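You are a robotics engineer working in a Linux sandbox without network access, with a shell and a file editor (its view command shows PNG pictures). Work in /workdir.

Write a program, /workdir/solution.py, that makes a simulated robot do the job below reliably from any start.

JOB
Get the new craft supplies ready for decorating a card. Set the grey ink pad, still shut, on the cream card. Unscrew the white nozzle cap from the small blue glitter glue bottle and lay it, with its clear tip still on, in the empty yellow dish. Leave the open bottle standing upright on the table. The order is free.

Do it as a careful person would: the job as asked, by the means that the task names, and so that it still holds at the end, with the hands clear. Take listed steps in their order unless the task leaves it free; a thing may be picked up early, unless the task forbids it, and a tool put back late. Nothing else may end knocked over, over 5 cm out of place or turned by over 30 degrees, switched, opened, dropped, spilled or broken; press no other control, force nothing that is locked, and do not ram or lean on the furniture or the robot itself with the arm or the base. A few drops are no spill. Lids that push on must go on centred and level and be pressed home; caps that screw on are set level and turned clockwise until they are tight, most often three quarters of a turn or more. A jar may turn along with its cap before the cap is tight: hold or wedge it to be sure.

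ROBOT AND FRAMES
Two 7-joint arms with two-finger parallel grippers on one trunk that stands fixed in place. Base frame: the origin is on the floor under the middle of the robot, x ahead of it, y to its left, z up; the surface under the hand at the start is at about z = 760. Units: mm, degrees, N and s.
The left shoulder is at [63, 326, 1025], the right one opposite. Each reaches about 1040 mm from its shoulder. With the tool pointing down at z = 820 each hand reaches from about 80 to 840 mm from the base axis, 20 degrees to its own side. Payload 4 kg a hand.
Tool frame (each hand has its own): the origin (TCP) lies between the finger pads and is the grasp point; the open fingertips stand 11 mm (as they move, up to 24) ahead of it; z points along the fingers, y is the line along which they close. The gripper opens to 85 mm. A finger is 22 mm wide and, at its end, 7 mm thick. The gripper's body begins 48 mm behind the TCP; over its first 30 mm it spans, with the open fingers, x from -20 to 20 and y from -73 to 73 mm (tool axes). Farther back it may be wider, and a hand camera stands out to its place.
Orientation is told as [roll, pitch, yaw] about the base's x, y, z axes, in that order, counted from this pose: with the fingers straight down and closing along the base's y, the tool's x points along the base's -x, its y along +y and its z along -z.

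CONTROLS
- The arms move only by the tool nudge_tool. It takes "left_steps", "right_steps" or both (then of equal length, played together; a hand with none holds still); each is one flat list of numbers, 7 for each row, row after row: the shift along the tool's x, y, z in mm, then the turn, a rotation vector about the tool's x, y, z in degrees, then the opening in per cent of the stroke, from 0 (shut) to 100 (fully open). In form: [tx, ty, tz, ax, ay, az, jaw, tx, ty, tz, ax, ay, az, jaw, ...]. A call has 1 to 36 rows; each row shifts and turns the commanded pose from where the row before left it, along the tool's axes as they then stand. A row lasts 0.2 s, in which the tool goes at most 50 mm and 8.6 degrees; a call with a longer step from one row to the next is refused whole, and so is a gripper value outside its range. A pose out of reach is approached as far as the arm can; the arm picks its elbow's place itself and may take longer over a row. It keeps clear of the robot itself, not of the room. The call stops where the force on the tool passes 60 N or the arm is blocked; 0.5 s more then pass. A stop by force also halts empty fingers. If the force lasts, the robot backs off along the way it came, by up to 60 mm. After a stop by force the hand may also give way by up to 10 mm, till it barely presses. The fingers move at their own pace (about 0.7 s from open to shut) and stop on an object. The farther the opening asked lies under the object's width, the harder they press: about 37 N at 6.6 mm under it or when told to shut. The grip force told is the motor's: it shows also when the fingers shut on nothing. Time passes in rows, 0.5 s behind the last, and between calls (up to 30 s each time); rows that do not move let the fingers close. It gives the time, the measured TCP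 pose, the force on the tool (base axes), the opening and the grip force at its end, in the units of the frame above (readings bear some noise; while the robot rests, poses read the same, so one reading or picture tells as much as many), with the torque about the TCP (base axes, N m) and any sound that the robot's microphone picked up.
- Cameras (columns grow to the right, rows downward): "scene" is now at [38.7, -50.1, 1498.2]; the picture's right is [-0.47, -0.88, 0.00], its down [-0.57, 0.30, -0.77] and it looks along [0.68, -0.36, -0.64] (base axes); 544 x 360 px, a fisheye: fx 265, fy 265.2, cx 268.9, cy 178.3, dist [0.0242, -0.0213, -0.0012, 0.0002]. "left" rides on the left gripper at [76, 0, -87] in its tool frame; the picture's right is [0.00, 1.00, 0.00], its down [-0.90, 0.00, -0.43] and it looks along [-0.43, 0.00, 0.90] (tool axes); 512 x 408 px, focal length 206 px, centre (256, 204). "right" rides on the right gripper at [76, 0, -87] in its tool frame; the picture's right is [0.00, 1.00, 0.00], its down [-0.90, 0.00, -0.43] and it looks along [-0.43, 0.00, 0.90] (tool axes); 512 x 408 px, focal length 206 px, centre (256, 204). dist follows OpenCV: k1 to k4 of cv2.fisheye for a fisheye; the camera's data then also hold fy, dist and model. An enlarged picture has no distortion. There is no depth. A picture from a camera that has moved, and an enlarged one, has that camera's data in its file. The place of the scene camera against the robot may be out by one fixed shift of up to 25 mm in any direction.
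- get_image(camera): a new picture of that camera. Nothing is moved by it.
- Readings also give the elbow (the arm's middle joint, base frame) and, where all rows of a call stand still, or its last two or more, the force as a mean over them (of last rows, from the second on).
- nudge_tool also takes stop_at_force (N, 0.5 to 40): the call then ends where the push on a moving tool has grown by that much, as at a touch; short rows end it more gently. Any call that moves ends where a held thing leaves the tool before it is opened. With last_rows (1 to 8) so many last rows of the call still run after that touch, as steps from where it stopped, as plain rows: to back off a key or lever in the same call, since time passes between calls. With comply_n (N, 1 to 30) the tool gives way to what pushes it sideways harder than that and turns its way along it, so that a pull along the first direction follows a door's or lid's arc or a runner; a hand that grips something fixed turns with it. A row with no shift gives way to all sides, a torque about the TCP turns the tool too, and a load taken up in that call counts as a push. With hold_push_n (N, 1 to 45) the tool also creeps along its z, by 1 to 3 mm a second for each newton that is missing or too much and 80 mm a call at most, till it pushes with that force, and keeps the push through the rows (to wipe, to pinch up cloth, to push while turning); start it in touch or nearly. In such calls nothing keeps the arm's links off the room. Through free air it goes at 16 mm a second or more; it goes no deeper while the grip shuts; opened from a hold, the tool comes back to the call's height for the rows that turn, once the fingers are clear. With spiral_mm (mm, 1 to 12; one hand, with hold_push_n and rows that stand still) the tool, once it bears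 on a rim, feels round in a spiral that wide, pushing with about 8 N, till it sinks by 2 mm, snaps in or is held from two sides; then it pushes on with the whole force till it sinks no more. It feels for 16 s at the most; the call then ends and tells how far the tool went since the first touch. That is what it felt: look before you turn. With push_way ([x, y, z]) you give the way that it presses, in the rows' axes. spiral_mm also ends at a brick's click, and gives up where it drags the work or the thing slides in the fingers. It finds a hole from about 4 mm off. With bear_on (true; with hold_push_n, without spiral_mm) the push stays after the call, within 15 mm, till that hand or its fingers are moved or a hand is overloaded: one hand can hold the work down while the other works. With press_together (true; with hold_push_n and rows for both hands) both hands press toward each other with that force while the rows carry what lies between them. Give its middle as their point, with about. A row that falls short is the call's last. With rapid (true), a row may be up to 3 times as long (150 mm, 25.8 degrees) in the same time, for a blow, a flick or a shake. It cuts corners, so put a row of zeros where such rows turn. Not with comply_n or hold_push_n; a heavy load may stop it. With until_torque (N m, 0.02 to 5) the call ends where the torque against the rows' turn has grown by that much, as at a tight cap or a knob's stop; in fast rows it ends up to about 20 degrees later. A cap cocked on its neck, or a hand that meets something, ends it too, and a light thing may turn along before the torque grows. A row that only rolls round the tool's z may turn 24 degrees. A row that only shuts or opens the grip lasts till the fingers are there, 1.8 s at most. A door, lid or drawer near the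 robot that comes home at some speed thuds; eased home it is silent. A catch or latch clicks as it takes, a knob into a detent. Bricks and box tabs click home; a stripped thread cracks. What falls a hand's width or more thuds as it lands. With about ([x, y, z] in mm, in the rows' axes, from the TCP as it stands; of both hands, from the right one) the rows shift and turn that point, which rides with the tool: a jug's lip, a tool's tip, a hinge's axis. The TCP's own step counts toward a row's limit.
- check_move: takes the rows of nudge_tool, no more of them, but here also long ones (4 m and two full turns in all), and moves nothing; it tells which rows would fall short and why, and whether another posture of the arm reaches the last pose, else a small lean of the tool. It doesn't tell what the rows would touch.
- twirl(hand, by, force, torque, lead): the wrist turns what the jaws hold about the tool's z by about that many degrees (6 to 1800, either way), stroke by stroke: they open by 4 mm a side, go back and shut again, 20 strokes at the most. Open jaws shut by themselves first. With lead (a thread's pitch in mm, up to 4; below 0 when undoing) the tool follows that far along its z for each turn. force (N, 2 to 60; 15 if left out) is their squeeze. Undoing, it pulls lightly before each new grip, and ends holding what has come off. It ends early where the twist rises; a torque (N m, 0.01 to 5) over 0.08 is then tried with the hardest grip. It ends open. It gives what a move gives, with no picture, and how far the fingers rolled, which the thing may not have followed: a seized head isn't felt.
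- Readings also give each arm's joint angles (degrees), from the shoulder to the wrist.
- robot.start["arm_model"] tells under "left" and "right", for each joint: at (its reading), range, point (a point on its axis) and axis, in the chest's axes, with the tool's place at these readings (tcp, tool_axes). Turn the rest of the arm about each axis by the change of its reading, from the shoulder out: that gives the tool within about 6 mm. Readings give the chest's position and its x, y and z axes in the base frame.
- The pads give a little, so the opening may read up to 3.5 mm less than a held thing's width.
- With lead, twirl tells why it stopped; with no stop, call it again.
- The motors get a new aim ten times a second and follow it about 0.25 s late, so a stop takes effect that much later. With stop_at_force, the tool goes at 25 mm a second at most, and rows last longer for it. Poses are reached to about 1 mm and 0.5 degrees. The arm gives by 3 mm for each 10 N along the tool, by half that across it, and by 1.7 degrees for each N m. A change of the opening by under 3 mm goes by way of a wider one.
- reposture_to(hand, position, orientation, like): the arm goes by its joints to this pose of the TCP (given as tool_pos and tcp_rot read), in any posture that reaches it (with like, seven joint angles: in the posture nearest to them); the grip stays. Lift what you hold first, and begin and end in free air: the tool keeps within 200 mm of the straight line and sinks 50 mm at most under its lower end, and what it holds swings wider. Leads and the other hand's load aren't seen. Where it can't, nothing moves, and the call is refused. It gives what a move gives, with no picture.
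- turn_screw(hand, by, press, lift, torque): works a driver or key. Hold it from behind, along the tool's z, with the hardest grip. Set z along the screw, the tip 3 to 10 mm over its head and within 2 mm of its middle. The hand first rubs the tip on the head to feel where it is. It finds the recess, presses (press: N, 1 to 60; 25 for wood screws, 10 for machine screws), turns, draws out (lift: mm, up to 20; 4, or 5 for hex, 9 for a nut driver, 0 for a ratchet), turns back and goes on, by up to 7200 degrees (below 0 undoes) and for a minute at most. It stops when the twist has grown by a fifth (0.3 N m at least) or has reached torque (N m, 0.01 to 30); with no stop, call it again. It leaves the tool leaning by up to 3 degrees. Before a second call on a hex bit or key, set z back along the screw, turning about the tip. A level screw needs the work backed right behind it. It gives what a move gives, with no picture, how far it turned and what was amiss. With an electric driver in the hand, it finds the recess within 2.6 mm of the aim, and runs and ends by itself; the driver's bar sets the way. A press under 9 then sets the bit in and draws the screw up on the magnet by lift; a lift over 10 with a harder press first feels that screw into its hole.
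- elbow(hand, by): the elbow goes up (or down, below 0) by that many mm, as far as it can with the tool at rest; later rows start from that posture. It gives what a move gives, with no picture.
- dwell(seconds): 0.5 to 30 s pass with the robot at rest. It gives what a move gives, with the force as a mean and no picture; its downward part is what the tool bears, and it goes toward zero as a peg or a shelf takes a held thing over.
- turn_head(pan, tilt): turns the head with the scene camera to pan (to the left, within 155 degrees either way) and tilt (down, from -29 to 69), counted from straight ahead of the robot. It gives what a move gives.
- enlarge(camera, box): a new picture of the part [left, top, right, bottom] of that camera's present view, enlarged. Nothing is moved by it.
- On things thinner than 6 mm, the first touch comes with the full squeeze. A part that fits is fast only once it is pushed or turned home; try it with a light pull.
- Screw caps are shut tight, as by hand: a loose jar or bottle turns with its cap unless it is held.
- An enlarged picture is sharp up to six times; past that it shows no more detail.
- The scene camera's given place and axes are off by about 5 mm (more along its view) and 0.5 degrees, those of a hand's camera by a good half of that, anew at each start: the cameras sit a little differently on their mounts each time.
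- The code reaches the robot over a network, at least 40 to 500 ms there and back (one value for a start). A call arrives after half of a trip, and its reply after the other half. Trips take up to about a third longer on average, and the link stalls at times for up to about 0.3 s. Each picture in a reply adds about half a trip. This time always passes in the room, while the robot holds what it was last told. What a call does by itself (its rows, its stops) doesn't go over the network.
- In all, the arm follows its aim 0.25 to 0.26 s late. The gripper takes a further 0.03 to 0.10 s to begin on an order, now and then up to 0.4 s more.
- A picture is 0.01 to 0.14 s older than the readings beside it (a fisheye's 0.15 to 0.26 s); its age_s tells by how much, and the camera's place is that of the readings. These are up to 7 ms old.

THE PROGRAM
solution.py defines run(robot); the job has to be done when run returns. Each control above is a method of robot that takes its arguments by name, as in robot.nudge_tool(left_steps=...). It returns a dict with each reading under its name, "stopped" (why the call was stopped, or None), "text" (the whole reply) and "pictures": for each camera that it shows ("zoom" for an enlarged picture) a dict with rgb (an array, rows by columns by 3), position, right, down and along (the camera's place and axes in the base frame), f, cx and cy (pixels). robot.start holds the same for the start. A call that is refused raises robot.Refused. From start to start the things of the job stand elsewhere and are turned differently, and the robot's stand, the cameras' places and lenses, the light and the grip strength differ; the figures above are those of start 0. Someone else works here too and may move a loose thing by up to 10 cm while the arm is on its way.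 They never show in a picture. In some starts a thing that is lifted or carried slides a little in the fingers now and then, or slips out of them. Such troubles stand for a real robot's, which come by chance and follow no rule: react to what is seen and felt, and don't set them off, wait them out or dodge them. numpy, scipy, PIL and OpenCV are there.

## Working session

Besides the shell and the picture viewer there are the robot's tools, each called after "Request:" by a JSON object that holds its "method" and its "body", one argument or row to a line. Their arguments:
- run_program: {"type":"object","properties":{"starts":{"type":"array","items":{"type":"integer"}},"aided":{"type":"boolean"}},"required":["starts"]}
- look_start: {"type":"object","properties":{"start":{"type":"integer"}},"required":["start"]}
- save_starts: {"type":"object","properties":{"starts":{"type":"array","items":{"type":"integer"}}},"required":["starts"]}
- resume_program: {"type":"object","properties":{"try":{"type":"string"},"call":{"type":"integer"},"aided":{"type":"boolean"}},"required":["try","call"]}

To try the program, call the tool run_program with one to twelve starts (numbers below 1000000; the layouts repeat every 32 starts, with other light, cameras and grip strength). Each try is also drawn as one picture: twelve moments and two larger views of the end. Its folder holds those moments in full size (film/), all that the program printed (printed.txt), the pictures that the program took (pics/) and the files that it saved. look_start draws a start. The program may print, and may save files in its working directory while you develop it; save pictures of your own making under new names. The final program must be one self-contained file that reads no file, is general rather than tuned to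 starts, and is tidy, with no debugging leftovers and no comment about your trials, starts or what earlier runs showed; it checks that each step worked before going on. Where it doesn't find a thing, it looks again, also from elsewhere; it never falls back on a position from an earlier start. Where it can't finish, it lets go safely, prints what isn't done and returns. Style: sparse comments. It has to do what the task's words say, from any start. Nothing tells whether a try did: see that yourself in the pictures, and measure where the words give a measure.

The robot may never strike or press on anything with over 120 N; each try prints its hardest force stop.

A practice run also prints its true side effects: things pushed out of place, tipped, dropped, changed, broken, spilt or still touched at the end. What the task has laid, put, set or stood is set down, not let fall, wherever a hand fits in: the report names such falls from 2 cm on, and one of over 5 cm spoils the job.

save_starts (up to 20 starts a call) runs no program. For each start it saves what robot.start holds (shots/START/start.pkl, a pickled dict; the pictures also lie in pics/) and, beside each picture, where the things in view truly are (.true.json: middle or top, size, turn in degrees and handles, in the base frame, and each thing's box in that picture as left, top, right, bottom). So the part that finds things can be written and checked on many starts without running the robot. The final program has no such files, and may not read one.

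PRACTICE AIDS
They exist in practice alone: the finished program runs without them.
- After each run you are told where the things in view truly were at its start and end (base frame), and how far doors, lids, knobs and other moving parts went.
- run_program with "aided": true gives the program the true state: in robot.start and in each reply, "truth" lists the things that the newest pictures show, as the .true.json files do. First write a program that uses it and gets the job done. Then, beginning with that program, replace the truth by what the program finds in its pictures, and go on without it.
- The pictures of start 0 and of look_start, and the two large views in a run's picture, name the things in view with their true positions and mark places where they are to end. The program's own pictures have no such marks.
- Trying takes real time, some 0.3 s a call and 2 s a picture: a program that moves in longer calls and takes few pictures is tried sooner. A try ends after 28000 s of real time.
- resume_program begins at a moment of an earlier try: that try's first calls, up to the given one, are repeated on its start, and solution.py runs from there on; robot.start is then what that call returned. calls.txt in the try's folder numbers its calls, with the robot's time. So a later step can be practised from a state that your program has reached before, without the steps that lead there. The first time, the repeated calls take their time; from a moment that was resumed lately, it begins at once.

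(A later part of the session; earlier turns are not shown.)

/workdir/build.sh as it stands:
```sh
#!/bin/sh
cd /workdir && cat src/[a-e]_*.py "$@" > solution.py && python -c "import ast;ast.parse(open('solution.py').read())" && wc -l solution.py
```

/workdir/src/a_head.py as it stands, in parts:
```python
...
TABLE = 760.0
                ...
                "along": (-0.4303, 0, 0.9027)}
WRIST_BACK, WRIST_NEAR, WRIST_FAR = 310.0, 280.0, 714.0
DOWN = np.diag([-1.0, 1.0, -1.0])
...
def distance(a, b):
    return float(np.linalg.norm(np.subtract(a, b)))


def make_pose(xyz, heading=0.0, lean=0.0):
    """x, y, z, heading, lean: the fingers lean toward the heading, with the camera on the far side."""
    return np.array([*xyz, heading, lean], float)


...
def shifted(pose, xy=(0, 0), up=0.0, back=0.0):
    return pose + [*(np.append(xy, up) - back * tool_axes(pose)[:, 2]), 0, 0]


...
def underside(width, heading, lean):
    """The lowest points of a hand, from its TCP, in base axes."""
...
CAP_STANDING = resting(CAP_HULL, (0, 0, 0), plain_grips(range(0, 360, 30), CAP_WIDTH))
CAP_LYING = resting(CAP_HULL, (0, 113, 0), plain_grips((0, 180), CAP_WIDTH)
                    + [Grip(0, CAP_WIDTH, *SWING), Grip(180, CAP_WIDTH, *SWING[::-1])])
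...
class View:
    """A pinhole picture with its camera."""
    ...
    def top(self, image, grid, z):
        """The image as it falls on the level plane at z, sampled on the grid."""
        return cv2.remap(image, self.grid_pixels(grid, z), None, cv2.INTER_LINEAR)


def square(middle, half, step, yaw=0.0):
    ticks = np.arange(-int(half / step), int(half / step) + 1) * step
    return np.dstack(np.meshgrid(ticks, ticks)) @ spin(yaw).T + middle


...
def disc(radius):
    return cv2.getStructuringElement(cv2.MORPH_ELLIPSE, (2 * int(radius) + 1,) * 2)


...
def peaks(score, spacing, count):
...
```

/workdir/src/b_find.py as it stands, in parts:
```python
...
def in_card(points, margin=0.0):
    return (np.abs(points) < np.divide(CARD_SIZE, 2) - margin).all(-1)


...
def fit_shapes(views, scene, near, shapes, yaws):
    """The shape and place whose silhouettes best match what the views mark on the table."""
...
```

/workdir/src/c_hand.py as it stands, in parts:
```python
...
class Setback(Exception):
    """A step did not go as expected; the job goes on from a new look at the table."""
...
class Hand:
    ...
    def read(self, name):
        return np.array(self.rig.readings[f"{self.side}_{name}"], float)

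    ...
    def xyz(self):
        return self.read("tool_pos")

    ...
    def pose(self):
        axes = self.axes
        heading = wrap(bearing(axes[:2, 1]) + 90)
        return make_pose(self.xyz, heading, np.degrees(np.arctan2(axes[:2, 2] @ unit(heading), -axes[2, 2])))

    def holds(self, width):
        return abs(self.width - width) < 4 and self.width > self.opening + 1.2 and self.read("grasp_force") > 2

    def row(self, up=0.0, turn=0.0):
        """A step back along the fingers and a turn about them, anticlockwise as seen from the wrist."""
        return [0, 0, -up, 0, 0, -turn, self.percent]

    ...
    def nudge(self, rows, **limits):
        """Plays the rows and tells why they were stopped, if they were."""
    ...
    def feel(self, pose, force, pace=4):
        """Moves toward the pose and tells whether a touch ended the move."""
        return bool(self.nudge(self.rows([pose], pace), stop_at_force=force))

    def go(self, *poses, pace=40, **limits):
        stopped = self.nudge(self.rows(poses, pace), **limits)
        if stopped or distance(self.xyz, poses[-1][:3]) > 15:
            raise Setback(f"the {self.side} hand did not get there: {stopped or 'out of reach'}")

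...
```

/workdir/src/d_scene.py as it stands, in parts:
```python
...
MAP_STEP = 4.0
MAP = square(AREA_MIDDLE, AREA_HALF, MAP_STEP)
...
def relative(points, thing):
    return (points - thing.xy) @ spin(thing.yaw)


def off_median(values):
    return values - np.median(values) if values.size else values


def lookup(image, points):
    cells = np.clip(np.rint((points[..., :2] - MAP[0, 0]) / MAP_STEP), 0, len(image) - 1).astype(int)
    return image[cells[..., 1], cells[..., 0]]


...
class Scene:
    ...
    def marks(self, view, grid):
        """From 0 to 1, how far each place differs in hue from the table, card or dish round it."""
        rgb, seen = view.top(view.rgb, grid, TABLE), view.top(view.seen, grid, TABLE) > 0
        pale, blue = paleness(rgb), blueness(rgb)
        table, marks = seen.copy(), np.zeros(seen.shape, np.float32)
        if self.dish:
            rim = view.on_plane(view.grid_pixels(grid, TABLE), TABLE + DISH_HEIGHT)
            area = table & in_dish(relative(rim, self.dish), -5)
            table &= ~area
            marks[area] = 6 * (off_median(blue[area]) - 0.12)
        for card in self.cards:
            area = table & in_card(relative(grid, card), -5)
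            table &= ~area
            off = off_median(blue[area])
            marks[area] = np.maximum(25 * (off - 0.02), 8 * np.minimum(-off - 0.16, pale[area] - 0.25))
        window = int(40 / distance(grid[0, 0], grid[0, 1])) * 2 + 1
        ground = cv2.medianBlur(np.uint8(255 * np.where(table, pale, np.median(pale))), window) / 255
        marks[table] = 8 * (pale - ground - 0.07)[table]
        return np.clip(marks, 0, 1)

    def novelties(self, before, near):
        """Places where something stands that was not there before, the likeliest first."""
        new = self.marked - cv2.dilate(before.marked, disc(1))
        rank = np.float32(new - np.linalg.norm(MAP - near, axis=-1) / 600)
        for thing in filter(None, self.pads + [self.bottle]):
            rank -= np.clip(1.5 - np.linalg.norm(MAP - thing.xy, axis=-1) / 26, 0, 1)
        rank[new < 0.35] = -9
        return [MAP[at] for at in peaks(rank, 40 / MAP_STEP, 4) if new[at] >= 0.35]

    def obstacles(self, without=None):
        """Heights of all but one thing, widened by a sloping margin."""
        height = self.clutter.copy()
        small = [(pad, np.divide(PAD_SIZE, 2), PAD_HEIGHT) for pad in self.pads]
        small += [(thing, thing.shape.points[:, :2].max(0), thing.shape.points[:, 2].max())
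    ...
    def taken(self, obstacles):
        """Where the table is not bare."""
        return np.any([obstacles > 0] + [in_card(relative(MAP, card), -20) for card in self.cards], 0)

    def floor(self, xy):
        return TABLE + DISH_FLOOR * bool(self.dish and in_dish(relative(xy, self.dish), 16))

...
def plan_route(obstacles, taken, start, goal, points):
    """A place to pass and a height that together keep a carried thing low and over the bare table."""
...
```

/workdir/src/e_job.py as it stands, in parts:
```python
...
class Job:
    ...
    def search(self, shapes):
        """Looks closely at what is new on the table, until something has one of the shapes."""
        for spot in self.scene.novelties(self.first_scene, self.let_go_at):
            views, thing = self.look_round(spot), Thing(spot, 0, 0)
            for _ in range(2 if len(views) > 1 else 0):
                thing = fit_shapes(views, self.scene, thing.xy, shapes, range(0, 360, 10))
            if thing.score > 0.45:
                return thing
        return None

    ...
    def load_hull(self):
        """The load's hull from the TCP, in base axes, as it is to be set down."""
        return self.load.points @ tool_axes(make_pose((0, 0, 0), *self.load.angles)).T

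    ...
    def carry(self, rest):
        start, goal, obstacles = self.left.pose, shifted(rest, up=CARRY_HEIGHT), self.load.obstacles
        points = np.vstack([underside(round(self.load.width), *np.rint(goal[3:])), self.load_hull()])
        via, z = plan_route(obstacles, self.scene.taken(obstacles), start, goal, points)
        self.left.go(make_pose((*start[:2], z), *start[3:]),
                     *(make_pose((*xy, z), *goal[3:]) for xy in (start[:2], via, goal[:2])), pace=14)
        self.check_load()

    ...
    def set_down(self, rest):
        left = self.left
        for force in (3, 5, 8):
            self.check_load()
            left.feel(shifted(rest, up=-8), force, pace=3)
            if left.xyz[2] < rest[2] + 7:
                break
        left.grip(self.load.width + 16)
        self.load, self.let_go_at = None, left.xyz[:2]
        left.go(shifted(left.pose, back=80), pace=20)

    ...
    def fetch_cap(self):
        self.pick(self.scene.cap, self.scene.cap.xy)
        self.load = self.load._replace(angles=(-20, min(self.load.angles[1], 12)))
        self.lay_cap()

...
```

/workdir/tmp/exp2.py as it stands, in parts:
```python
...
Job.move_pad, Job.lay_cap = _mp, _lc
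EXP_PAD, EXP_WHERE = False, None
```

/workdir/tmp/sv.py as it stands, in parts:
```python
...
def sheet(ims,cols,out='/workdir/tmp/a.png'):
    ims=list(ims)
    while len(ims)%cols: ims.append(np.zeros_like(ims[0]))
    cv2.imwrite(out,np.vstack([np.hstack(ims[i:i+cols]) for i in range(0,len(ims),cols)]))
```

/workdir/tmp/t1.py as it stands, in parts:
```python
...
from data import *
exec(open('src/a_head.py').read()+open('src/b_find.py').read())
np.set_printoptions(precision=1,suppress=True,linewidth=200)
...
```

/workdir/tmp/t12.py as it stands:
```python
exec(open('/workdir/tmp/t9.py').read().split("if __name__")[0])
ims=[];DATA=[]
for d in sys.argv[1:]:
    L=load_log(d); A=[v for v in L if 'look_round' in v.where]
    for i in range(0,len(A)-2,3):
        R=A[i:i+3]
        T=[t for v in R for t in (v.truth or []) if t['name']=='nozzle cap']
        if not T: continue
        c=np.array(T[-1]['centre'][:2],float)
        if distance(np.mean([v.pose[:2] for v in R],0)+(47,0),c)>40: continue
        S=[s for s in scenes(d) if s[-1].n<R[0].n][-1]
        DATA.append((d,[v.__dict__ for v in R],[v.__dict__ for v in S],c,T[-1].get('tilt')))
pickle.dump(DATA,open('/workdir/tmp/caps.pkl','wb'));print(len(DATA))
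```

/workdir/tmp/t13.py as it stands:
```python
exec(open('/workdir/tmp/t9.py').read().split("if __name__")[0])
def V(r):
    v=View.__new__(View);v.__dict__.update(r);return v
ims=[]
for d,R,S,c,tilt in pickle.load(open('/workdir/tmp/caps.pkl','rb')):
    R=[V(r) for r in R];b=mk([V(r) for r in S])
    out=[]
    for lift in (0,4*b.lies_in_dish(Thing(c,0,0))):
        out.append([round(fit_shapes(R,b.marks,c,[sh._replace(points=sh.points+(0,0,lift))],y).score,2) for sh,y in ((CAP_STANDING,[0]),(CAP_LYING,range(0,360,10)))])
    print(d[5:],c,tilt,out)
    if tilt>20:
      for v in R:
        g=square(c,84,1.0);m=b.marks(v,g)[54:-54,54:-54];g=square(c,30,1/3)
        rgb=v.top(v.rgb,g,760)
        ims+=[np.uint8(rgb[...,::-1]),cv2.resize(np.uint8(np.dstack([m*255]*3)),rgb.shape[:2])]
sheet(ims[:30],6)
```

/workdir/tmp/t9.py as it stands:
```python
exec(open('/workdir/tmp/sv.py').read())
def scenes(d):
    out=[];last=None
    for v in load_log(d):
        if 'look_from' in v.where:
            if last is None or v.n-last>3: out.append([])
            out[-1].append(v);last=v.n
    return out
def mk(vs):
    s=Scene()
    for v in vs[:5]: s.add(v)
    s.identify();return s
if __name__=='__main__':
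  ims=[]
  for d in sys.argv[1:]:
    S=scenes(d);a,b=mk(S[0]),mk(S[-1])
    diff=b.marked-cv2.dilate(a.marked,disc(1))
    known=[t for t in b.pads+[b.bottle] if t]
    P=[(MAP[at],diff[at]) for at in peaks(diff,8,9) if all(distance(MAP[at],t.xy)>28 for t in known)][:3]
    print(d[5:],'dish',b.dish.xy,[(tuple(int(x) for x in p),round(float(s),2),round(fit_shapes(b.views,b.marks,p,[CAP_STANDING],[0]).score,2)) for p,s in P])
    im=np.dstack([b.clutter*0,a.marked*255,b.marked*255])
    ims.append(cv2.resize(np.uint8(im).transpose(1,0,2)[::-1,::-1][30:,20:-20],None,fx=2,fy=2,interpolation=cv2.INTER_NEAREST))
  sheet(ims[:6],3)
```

```bash
cd /workdir && sed -n 126,151p runs/017_start42/dev.txt | sed -E 's/ F .* w / w /; s/\[tip cap[^]]*\][^]]*\]//' | cut -c1-210; echo; grep -E "FIT 3|SCENE|nozzle cap" runs/017_start41/dev.txt | sed -E 's/ F .* w / w /; s/\[tip cap[^]]*\][^]]*\]//' | cut -c1-230 | sed -n 12,40p; python - <<'E'
import glob,json,numpy as np
for f in sorted(glob.glob('shots/*/'),key=lambda d:int(d.split('/')[1]))[:32]:
    T={}
    for j in glob.glob(f+'**/*.true.json',recursive=True):
        J=json.load(open(j))
        for t in (J if isinstance(J,list) else J.get('things',[])):
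            if t['name']=='sorting dish': T=t
    if T:
        c=T.get('centre') or T.get('top'); print(f.split('/')[1],[int(x) for x in c[:2]],int(np.linalg.norm(np.array([*c[:2],1100])-(63,326,1025))),end='; ')
E
```

```text
124 search>look_round>travel l t291.8 p 304.0,115.4,890.4 r 0.2,-0.2,170.0 w 85.2 g 0.0 J [-2, 26, -56, 120, 29, 48, -62]
125 survey>search>look_round>look l
126 search>look_round>travel l t295.3 p 386.1,56.5,858.6 r -0.4,0.1,170.1 w 85.2 g 0.0 J [8, 39, -48, 105, 37, 53, -64]
127 survey>search>look_round>look l
FIT 3 near 404.0,116.0 -> 408.0,116.0 100 0.79 [4]
FIT 3 near 408.0,116.0 -> 408.0,116.0 100 0.79 [4]
SCENE pad=('509.5,10.5', 252, 4.43, 0.004) card=('510.0,11.0', 90, 4.31, 0.021) dish=('302.0,180.0', 0, 2.8, 0.083) bottle=('690.7,51.0', 0, 1.35, 0.0) cap=('408.0,116.0', 100, 0.79, 0.0) tipped_pad=None capped
128 tip_back>pick>grip l t298.4 p 386.1,56.7,858.9 r -0.3,0.2,170.1 w 38.7 g 0.0 J [8, 39, -48, 105, 37, 53, -64]
129 tip_back>pick>travel l t304.0 p 400.3,159.9,860.2 r 0.0,-28.3,-79.9 w 38.7 g 0.1 J [-27, 31, -43, 127, -18, 20, -92]
130 tip_back>pick>recheck>look l
FIT 1 near 408.0,116.0 -> 408.0,116.0 97 0.89 [4]
131 tip_back>pick l t306.4 p 405.1,142.8,826.5 r -0.3,-27.8,-82.6 w 38.7 g 0.2 J [-21, 37, -39, 126, -17, 16, -92]
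132 tip_back>pick>creep l t309.2 p 404.8,122.9,789.1 r 0.1,-27.8,-83.1 w 38.7 g 0.1 J [-16, 43, -37, 127, -17, 7, -92]
133 tip_back>pick>creep l t310.4 p 407.7,123.4,789.5 r 0.1,-28.2,-83.1 w 38.7 g 0.0 J [-16, 43, -37, 127, -17, 7, -91]
134 tip_back>pick>creep l t311.6 p 407.5,122.0,788.2 r 0.0,-28.2,-83.1 w 38.7 g 0.1 J [-16, 44, -37, 127, -17, 7, -91]
135 tip_back>pick>recheck>look l
FIT 1 near 408.0,116.0 -> 407.0,115.0 94 0.92 [4]
136 tip_back>pick>creep l t313.6 p 406.6,122.3,788.3 r 0.0,-28.0,-86.3 w 38.7 g 0.2 J [-16, 44, -37, 125, -15, 10, -90]
137 tip_back>pick>take>grip l t315.0 p 406.4,122.4,788.5 r 0.0,-28.0,-86.2 w 19.0 g 15.5 J [-16, 44, -37, 126, -16, 10, -90]
138 tip_back>put_aside>carry l t323.5 p 407.6,122.0,810.1 r -0.1,34.4,152.7 w 19.0 g 16.0 J [-13, 75, -85, 145, 118, 85, -109] [nozzle cap [421, 115, 799] y62.0 t50] 
139 tip_back>put_aside>set_down>feel l t324.8 p 408.8,121.0,809.7 r -0.1,34.3,152.2 w 19.0 g 15.3 J [-14, 76, -86, 145, 118, 86, -108]
140 tip_back>put_aside>set_down>feel l t326.1 p 410.0,121.0,808.5 r 0.3,34.6,151.6 w 19.0 g 15.6 J [-14, 77, -86, 145, 119, 85, -106] [nozzle cap [423, 114, 797] y61.0 t50]
141 tip_back>put_aside>set_down>feel l t327.3 p 410.4,119.6,808.6 r 0.0,35.1,150.9 w 19.0 g 15.6 J [-14, 77, -86, 145, 120, 85, -106] 
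142 tip_back>put_aside>set_down>grip l t328.7 p 410.8,119.9,808.6 r 0.0,35.1,150.5 w 35.2 g 0.1 J [-15, 77, -86, 145, 120, 85, -106]  [nozzle cap [485, 76, 771] y55.0 t0]
143 tip_back>put_aside>set_down l t329.9 p 408.4,120.9,815.6 r -0.2,34.4,150.3 w 35.2 g 0.1 J [-15, 74, -86, 145, 118, 83, -106]
SETBACK the left hand did not get there: out of reach

118 open_bottle>carry l t212.9 p 490.5,62.5,865.8 r 0.1,54.9,119.9 w 18.4 g 9.6 J [-15, 44, -33, 132, 42, -33, 13]  [nozzle cap [496, 53, 858] y-141.0 t55]
119 open_bottle>carry l t214.0 p 479.9,43.7,865.5 r 0.2,54.9,120.0 w 18.4 g 10.6 J [-11, 44, -32, 133, 37, -35, 15]  [nozzle cap [486, 34, 858] y-141.0 t55]
120 open_bottle>set_down>feel l t219.4 p 476.8,43.0,795.2 r -0.4,55.1,119.8 w 18.4 g 10.0 J [-5, 56, -24, 134, 34, -47, 25]  [nozzle cap [483, 33, 788] y-141.0 t55]
121 open_bottle>set_down>grip l t220.5 p 476.8,43.0,795.2 r -0.3,55.1,119.8 w 34.7 g 0.0 J [-5, 56, -24, 134, 34, -47, 25] [nozzle cap [482, 50, 770] y162.0 t113] 
FIT 3 near 704.0,84.0 -> 700.0,78.0 300 0.51 [4]
FIT 3 near 700.0,78.0 -> 701.0,78.0 300 0.5 [4]
SCENE pad=('524.2,33.8', 252, 3.92, -0.015) card=('524.0,32.0', 84, 4.21, -0.0) dish=('352.0,74.0', 0, 2.55, 0.082) bottle=('702.4,77.9', 0, 1.33, 0.0) cap=('701.0,78.0', 300, 0.5, 0.0) tipped_pad=None capped=False views=5
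FIT 3 near 480.0,48.0 -> 484.0,49.0 130 0.56 [4]
FIT 3 near 484.0,49.0 -> 483.0,49.0 130 0.56 [4]
SCENE pad=('524.0,33.8', 251, 3.33, -0.015) card=('523.0,32.0', 84, 4.2, -0.001) dish=('352.0,74.0', 0, 2.56, 0.076) bottle=('695.3,74.0', 0, 1.69, 0.0) cap=('483.0,49.0', 130, 0.56, 0.0) tipped_pad=None capped=False views=5
190 tip_back>put_aside>carry l t355.7 p 457.3,157.9,819.4 r 0.2,32.3,100.5 w 18.1 g 8.9 J [-40, 59, -67, 120, 55, 26, 24] [nozzle cap [458, 152, 802] y116.0 t113] 
191 tip_back>put_aside>set_down>feel l t358.9 p 454.9,156.7,786.6 r 0.0,31.9,99.8 w 18.1 g 9.3 J [-37, 60, -61, 121, 60, 21, 22] STOP in row 13 (left hand): the force on the tool changed by as much as  [nozzle cap [456, 151, 769] 
FIT 3 near 452.0,148.0 -> 456.0,150.0 100 0.82 [4]
FIT 3 near 456.0,150.0 -> 456.0,150.0 100 0.81 [4]
SCENE pad=('523.8,33.8', 252, 3.35, -0.016) card=('523.0,33.0', 84, 4.17, -0.001) dish=('352.0,72.0', 0, 2.58, 0.077) bottle=('695.4,74.0', 0, 1.34, 0.0) cap=('456.0,150.0', 100, 0.81, 0.0) tipped_pad=None capped=False views=5
222 tip_back>put_aside>carry l t415.4 p 456.0,143.9,815.5 r 0.2,-28.1,100.0 w 18.2 g 9.0 J [10, 62, -56, 85, 56, 91, 2]  [nozzle cap [454, 158, 806] y-85.0 t22]
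223 tip_back>put_aside>set_down>feel l t418.4 p 458.8,144.6,786.4 r 0.1,-28.0,100.0 w 18.2 g 9.4 J [10, 64, -54, 86, 58, 88, 2] STOP in row 12 (left hand): the force on the tool changed by as much as   [nozzle cap [456, 159, 777] 
224 tip_back>put_aside>set_down>grip l t419.5 p 458.8,144.6,786.4 r 0.1,-28.0,100.0 w 34.7 g 0.0 J [10, 64, -54, 86, 58, 88, 2]  [nozzle cap [455, 153, 771] y-83.0 t0]
FIT 3 near 456.0,156.0 -> 455.0,154.0 10 0.87 [3]
FIT 3 near 455.0,154.0 -> 455.0,154.0 10 0.88 [3]
SCENE pad=('523.8,33.8', 253, 3.28, -0.016) card=('524.0,32.0', 84, 4.15, -0.001) dish=('350.0,74.0', 0, 2.58, 0.078) bottle=('694.9,73.9', 0, 1.34, 0.0) cap=('455.0,154.0', 10, 0.88, 0.0) tipped_pad=None capped=False views=5
255 lay_cap>deliver>carry l t474.9 p 297.9,92.7,853.4 r -0.2,12.3,159.6 w 18.4 g 9.7 J [15, 23, -45, 132, 52, 31, -81]  [nozzle cap [301, 92, 837] y-90.0 t0]
257 lay_cap>deliver>carry l t477.3 p 349.2,73.8,855.3 r 0.4,12.0,160.2 w 18.4 g 10.0 J [11, 28, -45, 124, 50, 34, -73]  [nozzle cap [352, 73, 839] y-90.0 t0]
259 lay_cap>deliver>set_down>feel l t483.0 p 346.2,72.7,791.9 r -0.1,12.2,160.1 w 18.4 g 9.4 J [23, 35, -32, 128, 68, 26, -92] STOP in row 24 (left hand): the force on the tool changed by as much as   [nozzle cap [349, 72, 775] y-
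FIT 3 near 348.0,72.0 -> 351.0,73.0 0 0.82 [3]
FIT 3 near 351.0,73.0 -> 351.0,73.0 0 0.83 [3]
SCENE pad=('524.0,33.5', 252, 3.75, -0.016) card=('524.0,32.0', 84, 4.16, -0.001) dish=('350.0,74.0', 0, 2.45, 0.061) bottle=('696.0,74.0', 0, 1.49, 0.0) cap=('351.0,73.0', 0, 0.83, 0.0) tipped_pad=None capped=False views=5
0 [476, -32] 551; 1 [342, 248] 299; 2 [322, -27] 444; 3 [357, 301] 304; 4 [399, 190] 370; 5 [391, -46] 501; 6 [412, -2] 484; 7 [314, -55] 462; 8 [464, 97] 467; 9 [350, 70] 391; 10 [299, 181] 286; 11 [269, 101] 314; 12 [306, 78] 355; 13 [426, 58] 457; 14 [334, 179] 317; 15 [402, 201] 369; 16 [372, 209] 338; 17 [444, 213] 404; 18 [262, -26] 411; 19 [406, 256] 358; 20 [320, 76] 366; 21 [297, 61] 361; 22 [349, -109] 525; 23 [382, 41] 434; 24 [265, 47] 352; 25 [391, 217] 353; 26 [392, 166] 373; 27 [400, 171] 378; 28 [401, 248] 354; 29 [387, -76] 521; 30 [340, 246] 297; 31 [377, 182] 353; 
```

```bash
cd /workdir && cat > tmp/t14.py <<'E'
exec(open('/workdir/tmp/t9.py').read().split("if __name__")[0])
ims=[]
for d,k,p in (('runs/017_start41',2,(482,50)),('runs/017_start41',3,(482,50)),('runs/017_start38',2,None)):
    S=scenes(d);a=mk(S[0]);b=mk(S[k])
    if p is None: p=[t['centre'][:2] for v in S[k] for t in v.truth or [] if t['name']=='nozzle cap'][-1]
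    p=np.array(p,float)
    print(d,p,lookup(b.marked,square(p,8,4)).max(),lookup(a.marked,square(p,12,4)).max(),b.novelties(a,p))
    r1=[];r2=[]
    for v in b.views:
        g=square(p,84,1.0);m=b.marks(v,g)[44:-44,44:-44];rgb=v.top(v.rgb,g,760)[44:-44,44:-44]
        r1.append(cv2.resize(np.uint8(rgb[...,::-1]),None,fx=2,fy=2));r2.append(cv2.resize(np.uint8(np.dstack([m*255]*3)),None,fx=2,fy=2))
    ims+=r1+r2
sheet(ims,5)
E
python tmp/t14.py
```

```text
runs/017_start41 [482.  50.] 0.044703934 0.0 [array([ 160., -296.]), array([ 240., -256.]), array([704.,  84.]), array([528.,  24.])]
runs/017_start41 [482.  50.] 0.4125822 0.0 [array([480.,  48.]), array([160.,  92.]), array([696.,  80.]), array([512.,  20.])]
runs/017_start38 [506. -75.] 0.5995304 0.13177542 [array([504., -80.]), array([232., 100.]), array([ 260., -220.]), array([ 536., -120.])]
```

View /workdir/tmp/a.png

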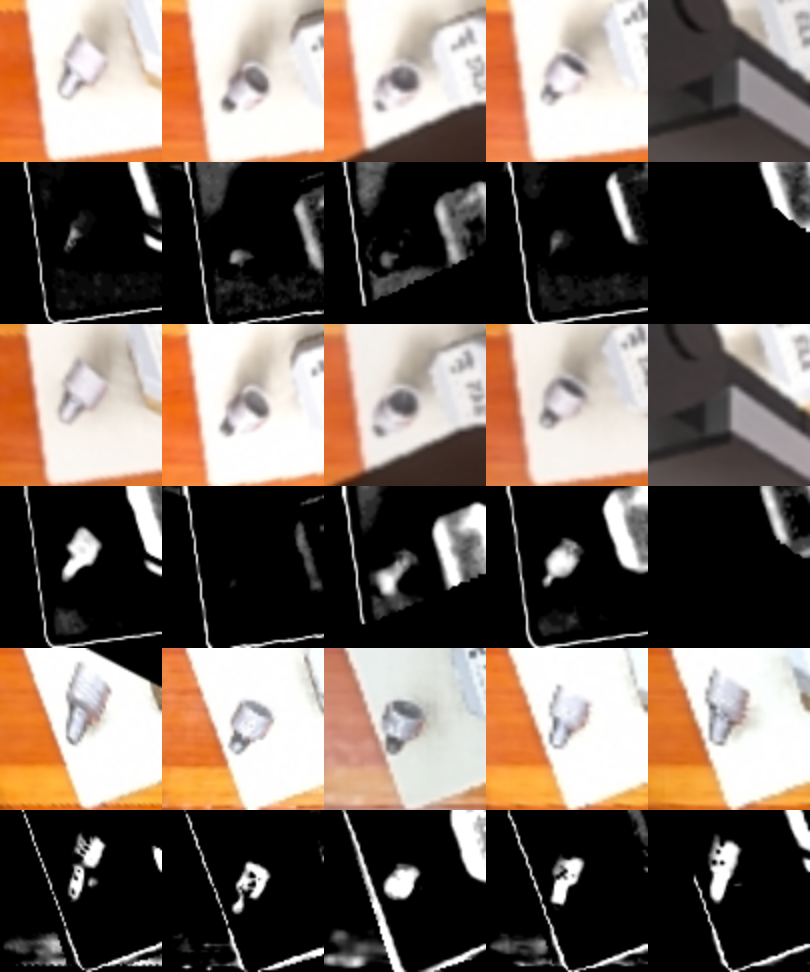

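```bash
cd /workdir && cat > tmp/ed.py <<'E'
def sub(p,*pairs):
    s=open(p).read()
    for a,b in pairs:
        assert s.count(a)==1,(p,a,s.count(a))
        s=s.replace(a,b)
    open(p,'w').write(s)
E
python - <<'E'
exec(open('tmp/ed.py').read())
sub('src/a_head.py',('310.0, 280.0, 714.0','310.0, 245.0, 714.0'))
sub('src/c_hand.py',
('''        return abs(self.width - width) < 4 and self.width > self.opening + 1.2 and self.read("grasp_force") > 2
''','''        if self.read("grasp_force") < 2:
            self.nudge([self.row()])
        return abs(self.width - width) < 4 and self.width > self.opening + 1.2
'''),
('if stopped or distance(self.xyz, poses[-1][:3]) > 15:','if stopped or distance(self.xyz, poses[-1][:3]) > 15 or distance(self.pose[3:], poses[-1][3:]) > 6:'),
)
sub('src/d_scene.py',
('''            off = off_median(blue[area])
            marks[area] = np.maximum(25 * (off - 0.02), 8 * np.minimum(-off - 0.16, pale[area] - 0.25))
''','''            _, g, b = rgb[area].T + 1
            bluer, darker = off_median(blue[area]), -off_median(np.log(g))
            grey = np.minimum(12 * (darker - 0.05), 30 * (off_median(b / g) + 0.025))
            marks[area] = np.max([grey, 25 * (bluer - 0.02), 8 * np.minimum(-bluer - 0.16, pale[area] - 0.25)], 0)
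'''),
('''        new = self.marked - cv2.dilate(before.marked, disc(1))
        rank = np.float32(new - np.linalg.norm(MAP - near, axis=-1) / 600)
        for thing in filter(None, self.pads + [self.bottle]):
            rank -= np.clip(1.5 - np.linalg.norm(MAP - thing.xy, axis=-1) / 26, 0, 1)
        rank[new < 0.35] = -9
        return [MAP[at] for at in peaks(rank, 40 / MAP_STEP, 4) if new[at] >= 0.35]
''','''        new = self.marked - cv2.dilate(before.marked, disc(1))
        on_table = cv2.blur(np.float32(self.clutter == 0), (25, 25)) > 0.3
        rank = np.where(on_table & (new > 0.25), new - np.linalg.norm(MAP - near, axis=-1) / 600, -9)
        rank -= np.clip(1.5 - self.gap(MAP) / 26, 0, 1)
        return [MAP[at] for at in peaks(np.float32(rank), 40 / MAP_STEP, 4) if rank[at] > -9]

    def gap(self, points):
        """The distance to the nearest upright pad or bottle."""
        places = [thing.xy for thing in self.pads + [self.bottle] if thing] or [np.inf]
        return np.min([np.linalg.norm(points - xy, axis=-1) for xy in places], 0)
'''),
)
sub('src/e_job.py',
('if thing.score > 0.45:','if thing.score > 0.45 and self.scene.gap(thing.xy) > 20:'),
('''        points = np.vstack([underside(round(self.load.width), *np.rint(goal[3:])), self.load_hull()])
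        via, z = plan_route(obstacles, self.scene.taken(obstacles), start, goal, points)
        self.left.go(make_pose((*start[:2], z), *start[3:]),
                     *(make_pose((*xy, z), *goal[3:]) for xy in (start[:2], via, goal[:2])), pace=14)
''','''        heading, lean = goal[3], (start[4] + goal[4]) / 2
        points = np.vstack([underside(round(self.load.width), round(heading), round(lean)), self.load_hull()])
        via, z = plan_route(obstacles, self.scene.taken(obstacles), start, goal, points)
        way = [make_pose((*xy, z), heading, lean) for xy in (start[:2], via, goal[:2])]
        self.left.go(shifted(start, up=z - start[2]), *way, shifted(goal, up=z - goal[2]), pace=14)
'''),
('''            left.feel(shifted(rest, up=-8), force, pace=3)
            if left.xyz[2] < rest[2] + 7:
                break
''','''            touched = left.feel(shifted(rest, up=-8), force, pace=3)
            if left.xyz[2] < rest[2] + 7:
                break
            if not touched:
                raise Setback("the left hand does not get down to the place")
'''),
('min(self.load.angles[1], 12)','max(self.load.angles[1] - 22, 0)'),
)
E
python tmp/t14.py; python tmp/t13.py | head -3; python tmp/t14.py >/dev/null
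```

```text
runs/017_start41 [482.  50.] 0.6602468 0.0 [array([476.,  52.]), array([520.,   4.]), array([404., 400.]), array([464., 396.])]
runs/017_start41 [482.  50.] 0.87945795 0.0 [array([484.,  48.]), array([524.,   0.]), array([396., 400.]), array([532.,  48.])]
runs/017_start38 [506. -75.] 0.8843111 0.13177542 [array([508., -84.]), array([ 260., -220.]), array([ 556., -132.]), array([552., -84.])]Traceback (most recent call last):
  File "/workdir/tmp/t13.py", line 9, in <module>
    out.append([round(fit_shapes(R,b.marks,c,[sh._replace(points=sh.points+(0,0,lift))],y).score,2) for sh,y in ((CAP_STANDING,[0]),(CAP_LYING,range(0,360,10)))])
                      ~~~~~~~~~~^^^^^^^^^^^^^^^^^^^^^^^^^^^^^^^^^^^^^^^^^^^^^^^^^^^^^^^^^^
  File "<string>", line 445, in fit_shapes
AttributeError: 'function' object has no attribute 'marks'
```

View /workdir/tmp/a.png

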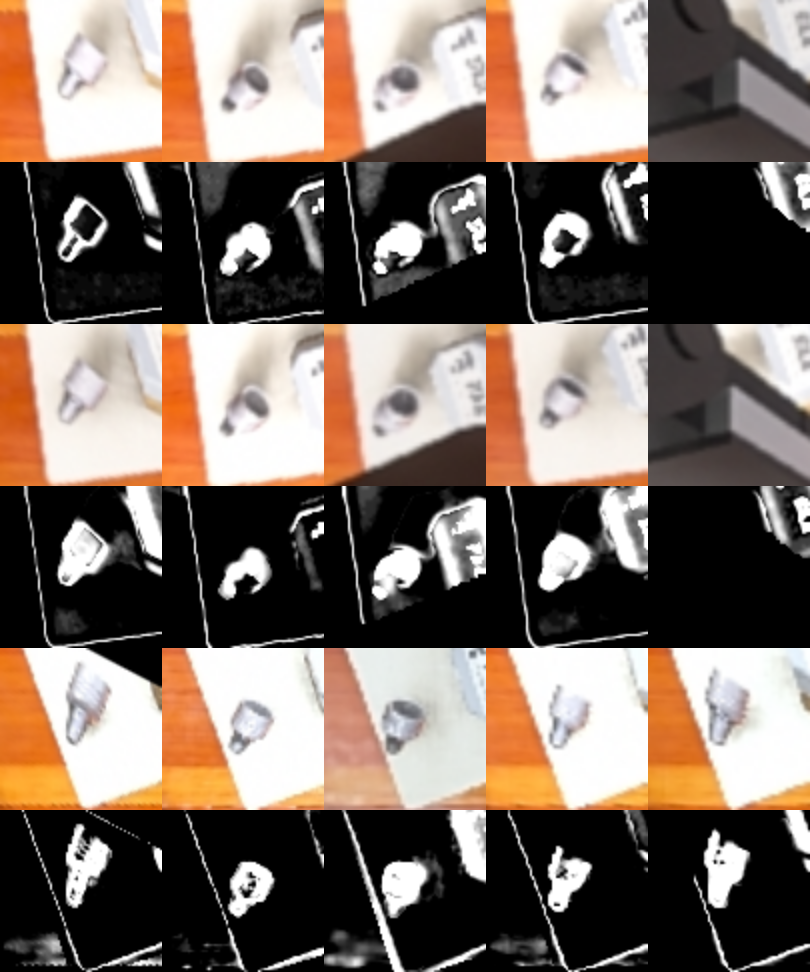

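```bash
cd /workdir && python tmp/t12.py runs/017_* runs/016_* runs/015_* && cat > tmp/t13.py <<'E'
exec(open('/workdir/tmp/t9.py').read().split("if __name__")[0])
from multiprocessing import Pool
def V(r):
    v=View.__new__(View);v.__dict__.update(r);return v
def one(a):
    d,R,S,c,tilt=a
    R=[V(r) for r in R];b=mk([V(r) for r in S]);out=[];m=b.marks
    for close in (0,4,6):
        b.marks=lambda v,g: cv2.morphologyEx(m(v,g),cv2.MORPH_CLOSE,disc(close))
        out.append([round(fit_shapes(R,b,c,[sh],y).score,2) for sh,y in ((CAP_STANDING,[0]),(CAP_LYING,range(0,360,10)))])
    return d[5:],c,tilt,'dish' if b.floor(c)>TABLE else 'card' if any(in_card(relative(c,k)) for k in b.cards) else 'wood',out
D=pickle.load(open('/workdir/tmp/caps.pkl','rb'))
with Pool(4) as p: O=p.map(one,D)
for w in ('dish','card','wood'):
  for lying in (0,1):
    A=np.array([o[4] for o in O if o[3]==w and (o[2]>20)==lying])
    if len(A): print(w,'lying' if lying else 'standing',len(A),'score min',A[:,:,lying].min(0).round(2).tolist(),'margin min',(A[:,:,lying]-A[:,:,1-lying]).min(0).round(2).tolist())
E
nproc; python tmp/t13.py
```

```text
41
2
dish standing 7 score min [0.57, 0.6, 0.59] margin min [0.08, 0.1, 0.1]
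dish lying 1 score min [0.62, 0.61, 0.6] margin min [0.08, 0.08, 0.08]
card lying 1 score min [0.71, 0.58, 0.54] margin min [0.18, 0.13, 0.14]
wood standing 19 score min [0.41, 0.41, 0.41] margin min [-0.07, -0.04, -0.03]
wood lying 13 score min [0.7, 0.69, 0.69] margin min [0.09, 0.09, 0.09]
```

```bash
cd /workdir && cat >> tmp/t13.py <<'E'
ims=[]
for o,a in zip(O,D):
    if o[3]=='wood' and o[2]<20:
        print(o[0],o[1],o[4][0])
        if o[4][0][0]-o[4][0][1]<0.06:
            b=mk([V(r) for r in a[2]])
            for v in map(V,a[1]):
                m=b.marks(v,square(o[1],84,1.0))[54:-54,54:-54];rgb=v.top(v.rgb,square(o[1],30,1/3),760)
                ims+=[np.uint8(rgb[...,::-1]),cv2.resize(np.uint8(np.dstack([m*255]*3)),rgb.shape[:2])]
sheet(ims[:24],6)
E
python tmp/t13.py | tail -19
```

```text
017_start38 [443.  95.] [0.78, 0.68]
017_start40 [494. 217.] [0.88, 0.77]
017_start41 [455. 153.] [0.66, 0.7]
017_start42 [485.  76.] [0.71, 0.66]
017_start42 [416. 103.] [0.8, 0.69]
017_start42 [413. 341.] [0.89, 0.74]
017_start42 [415. 121.] [0.84, 0.69]
017_start42 [414. 421.] [0.88, 0.74]
017_start42 [418. 421.] [0.89, 0.75]
017_start42 [415. 339.] [0.9, 0.74]
017_start42 [415. 339.] [0.89, 0.73]
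017_start43 [449.  -7.] [0.76, 0.65]
017_start43 [425. -37.] [0.78, 0.67]
017_start43 [467. -17.] [0.83, 0.67]
017_start43 [429. -35.] [0.82, 0.68]
017_start43 [469. -14.] [0.82, 0.69]
017_start43 [448. -14.] [0.62, 0.69]
017_start43 [426. -37.] [0.41, 0.38]
017_start43 [426. -37.] [0.79, 0.67]
```

View /workdir/tmp/a.png

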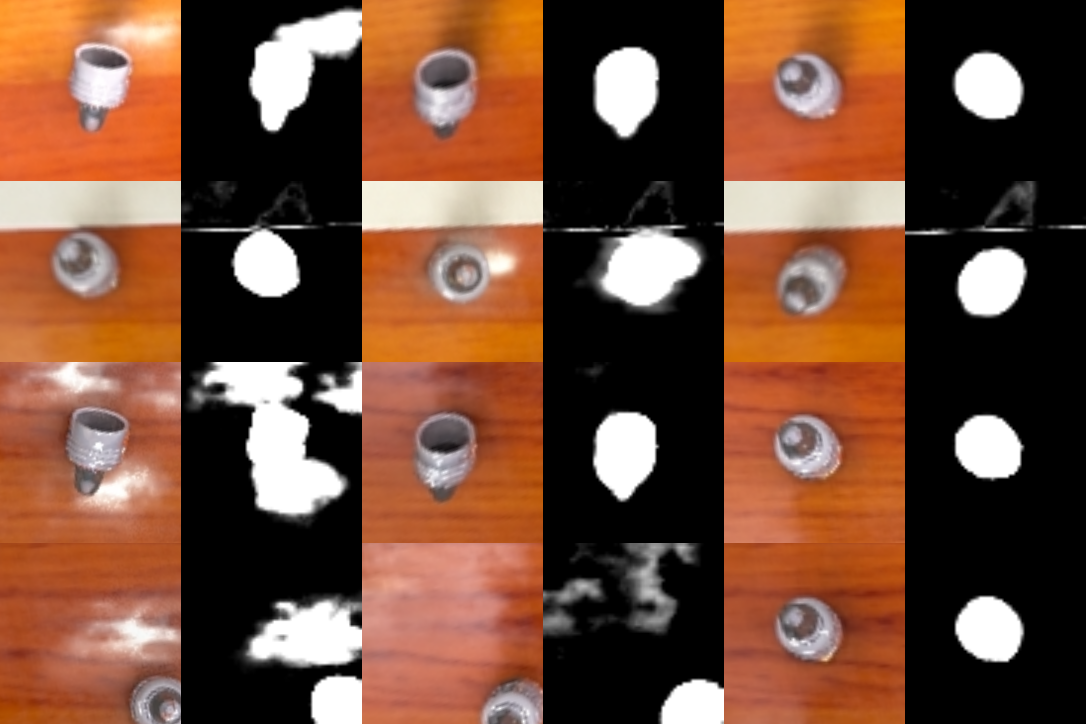

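```bash
cd /workdir && sed -i 's/^EXP_PAD, EXP_WHERE = False, None/EXP_PAD, EXP_WHERE = True, None/' tmp/exp2.py && ./build.sh tmp/dev.py tmp/exp2.py
```

```text
1290 solution.py
```

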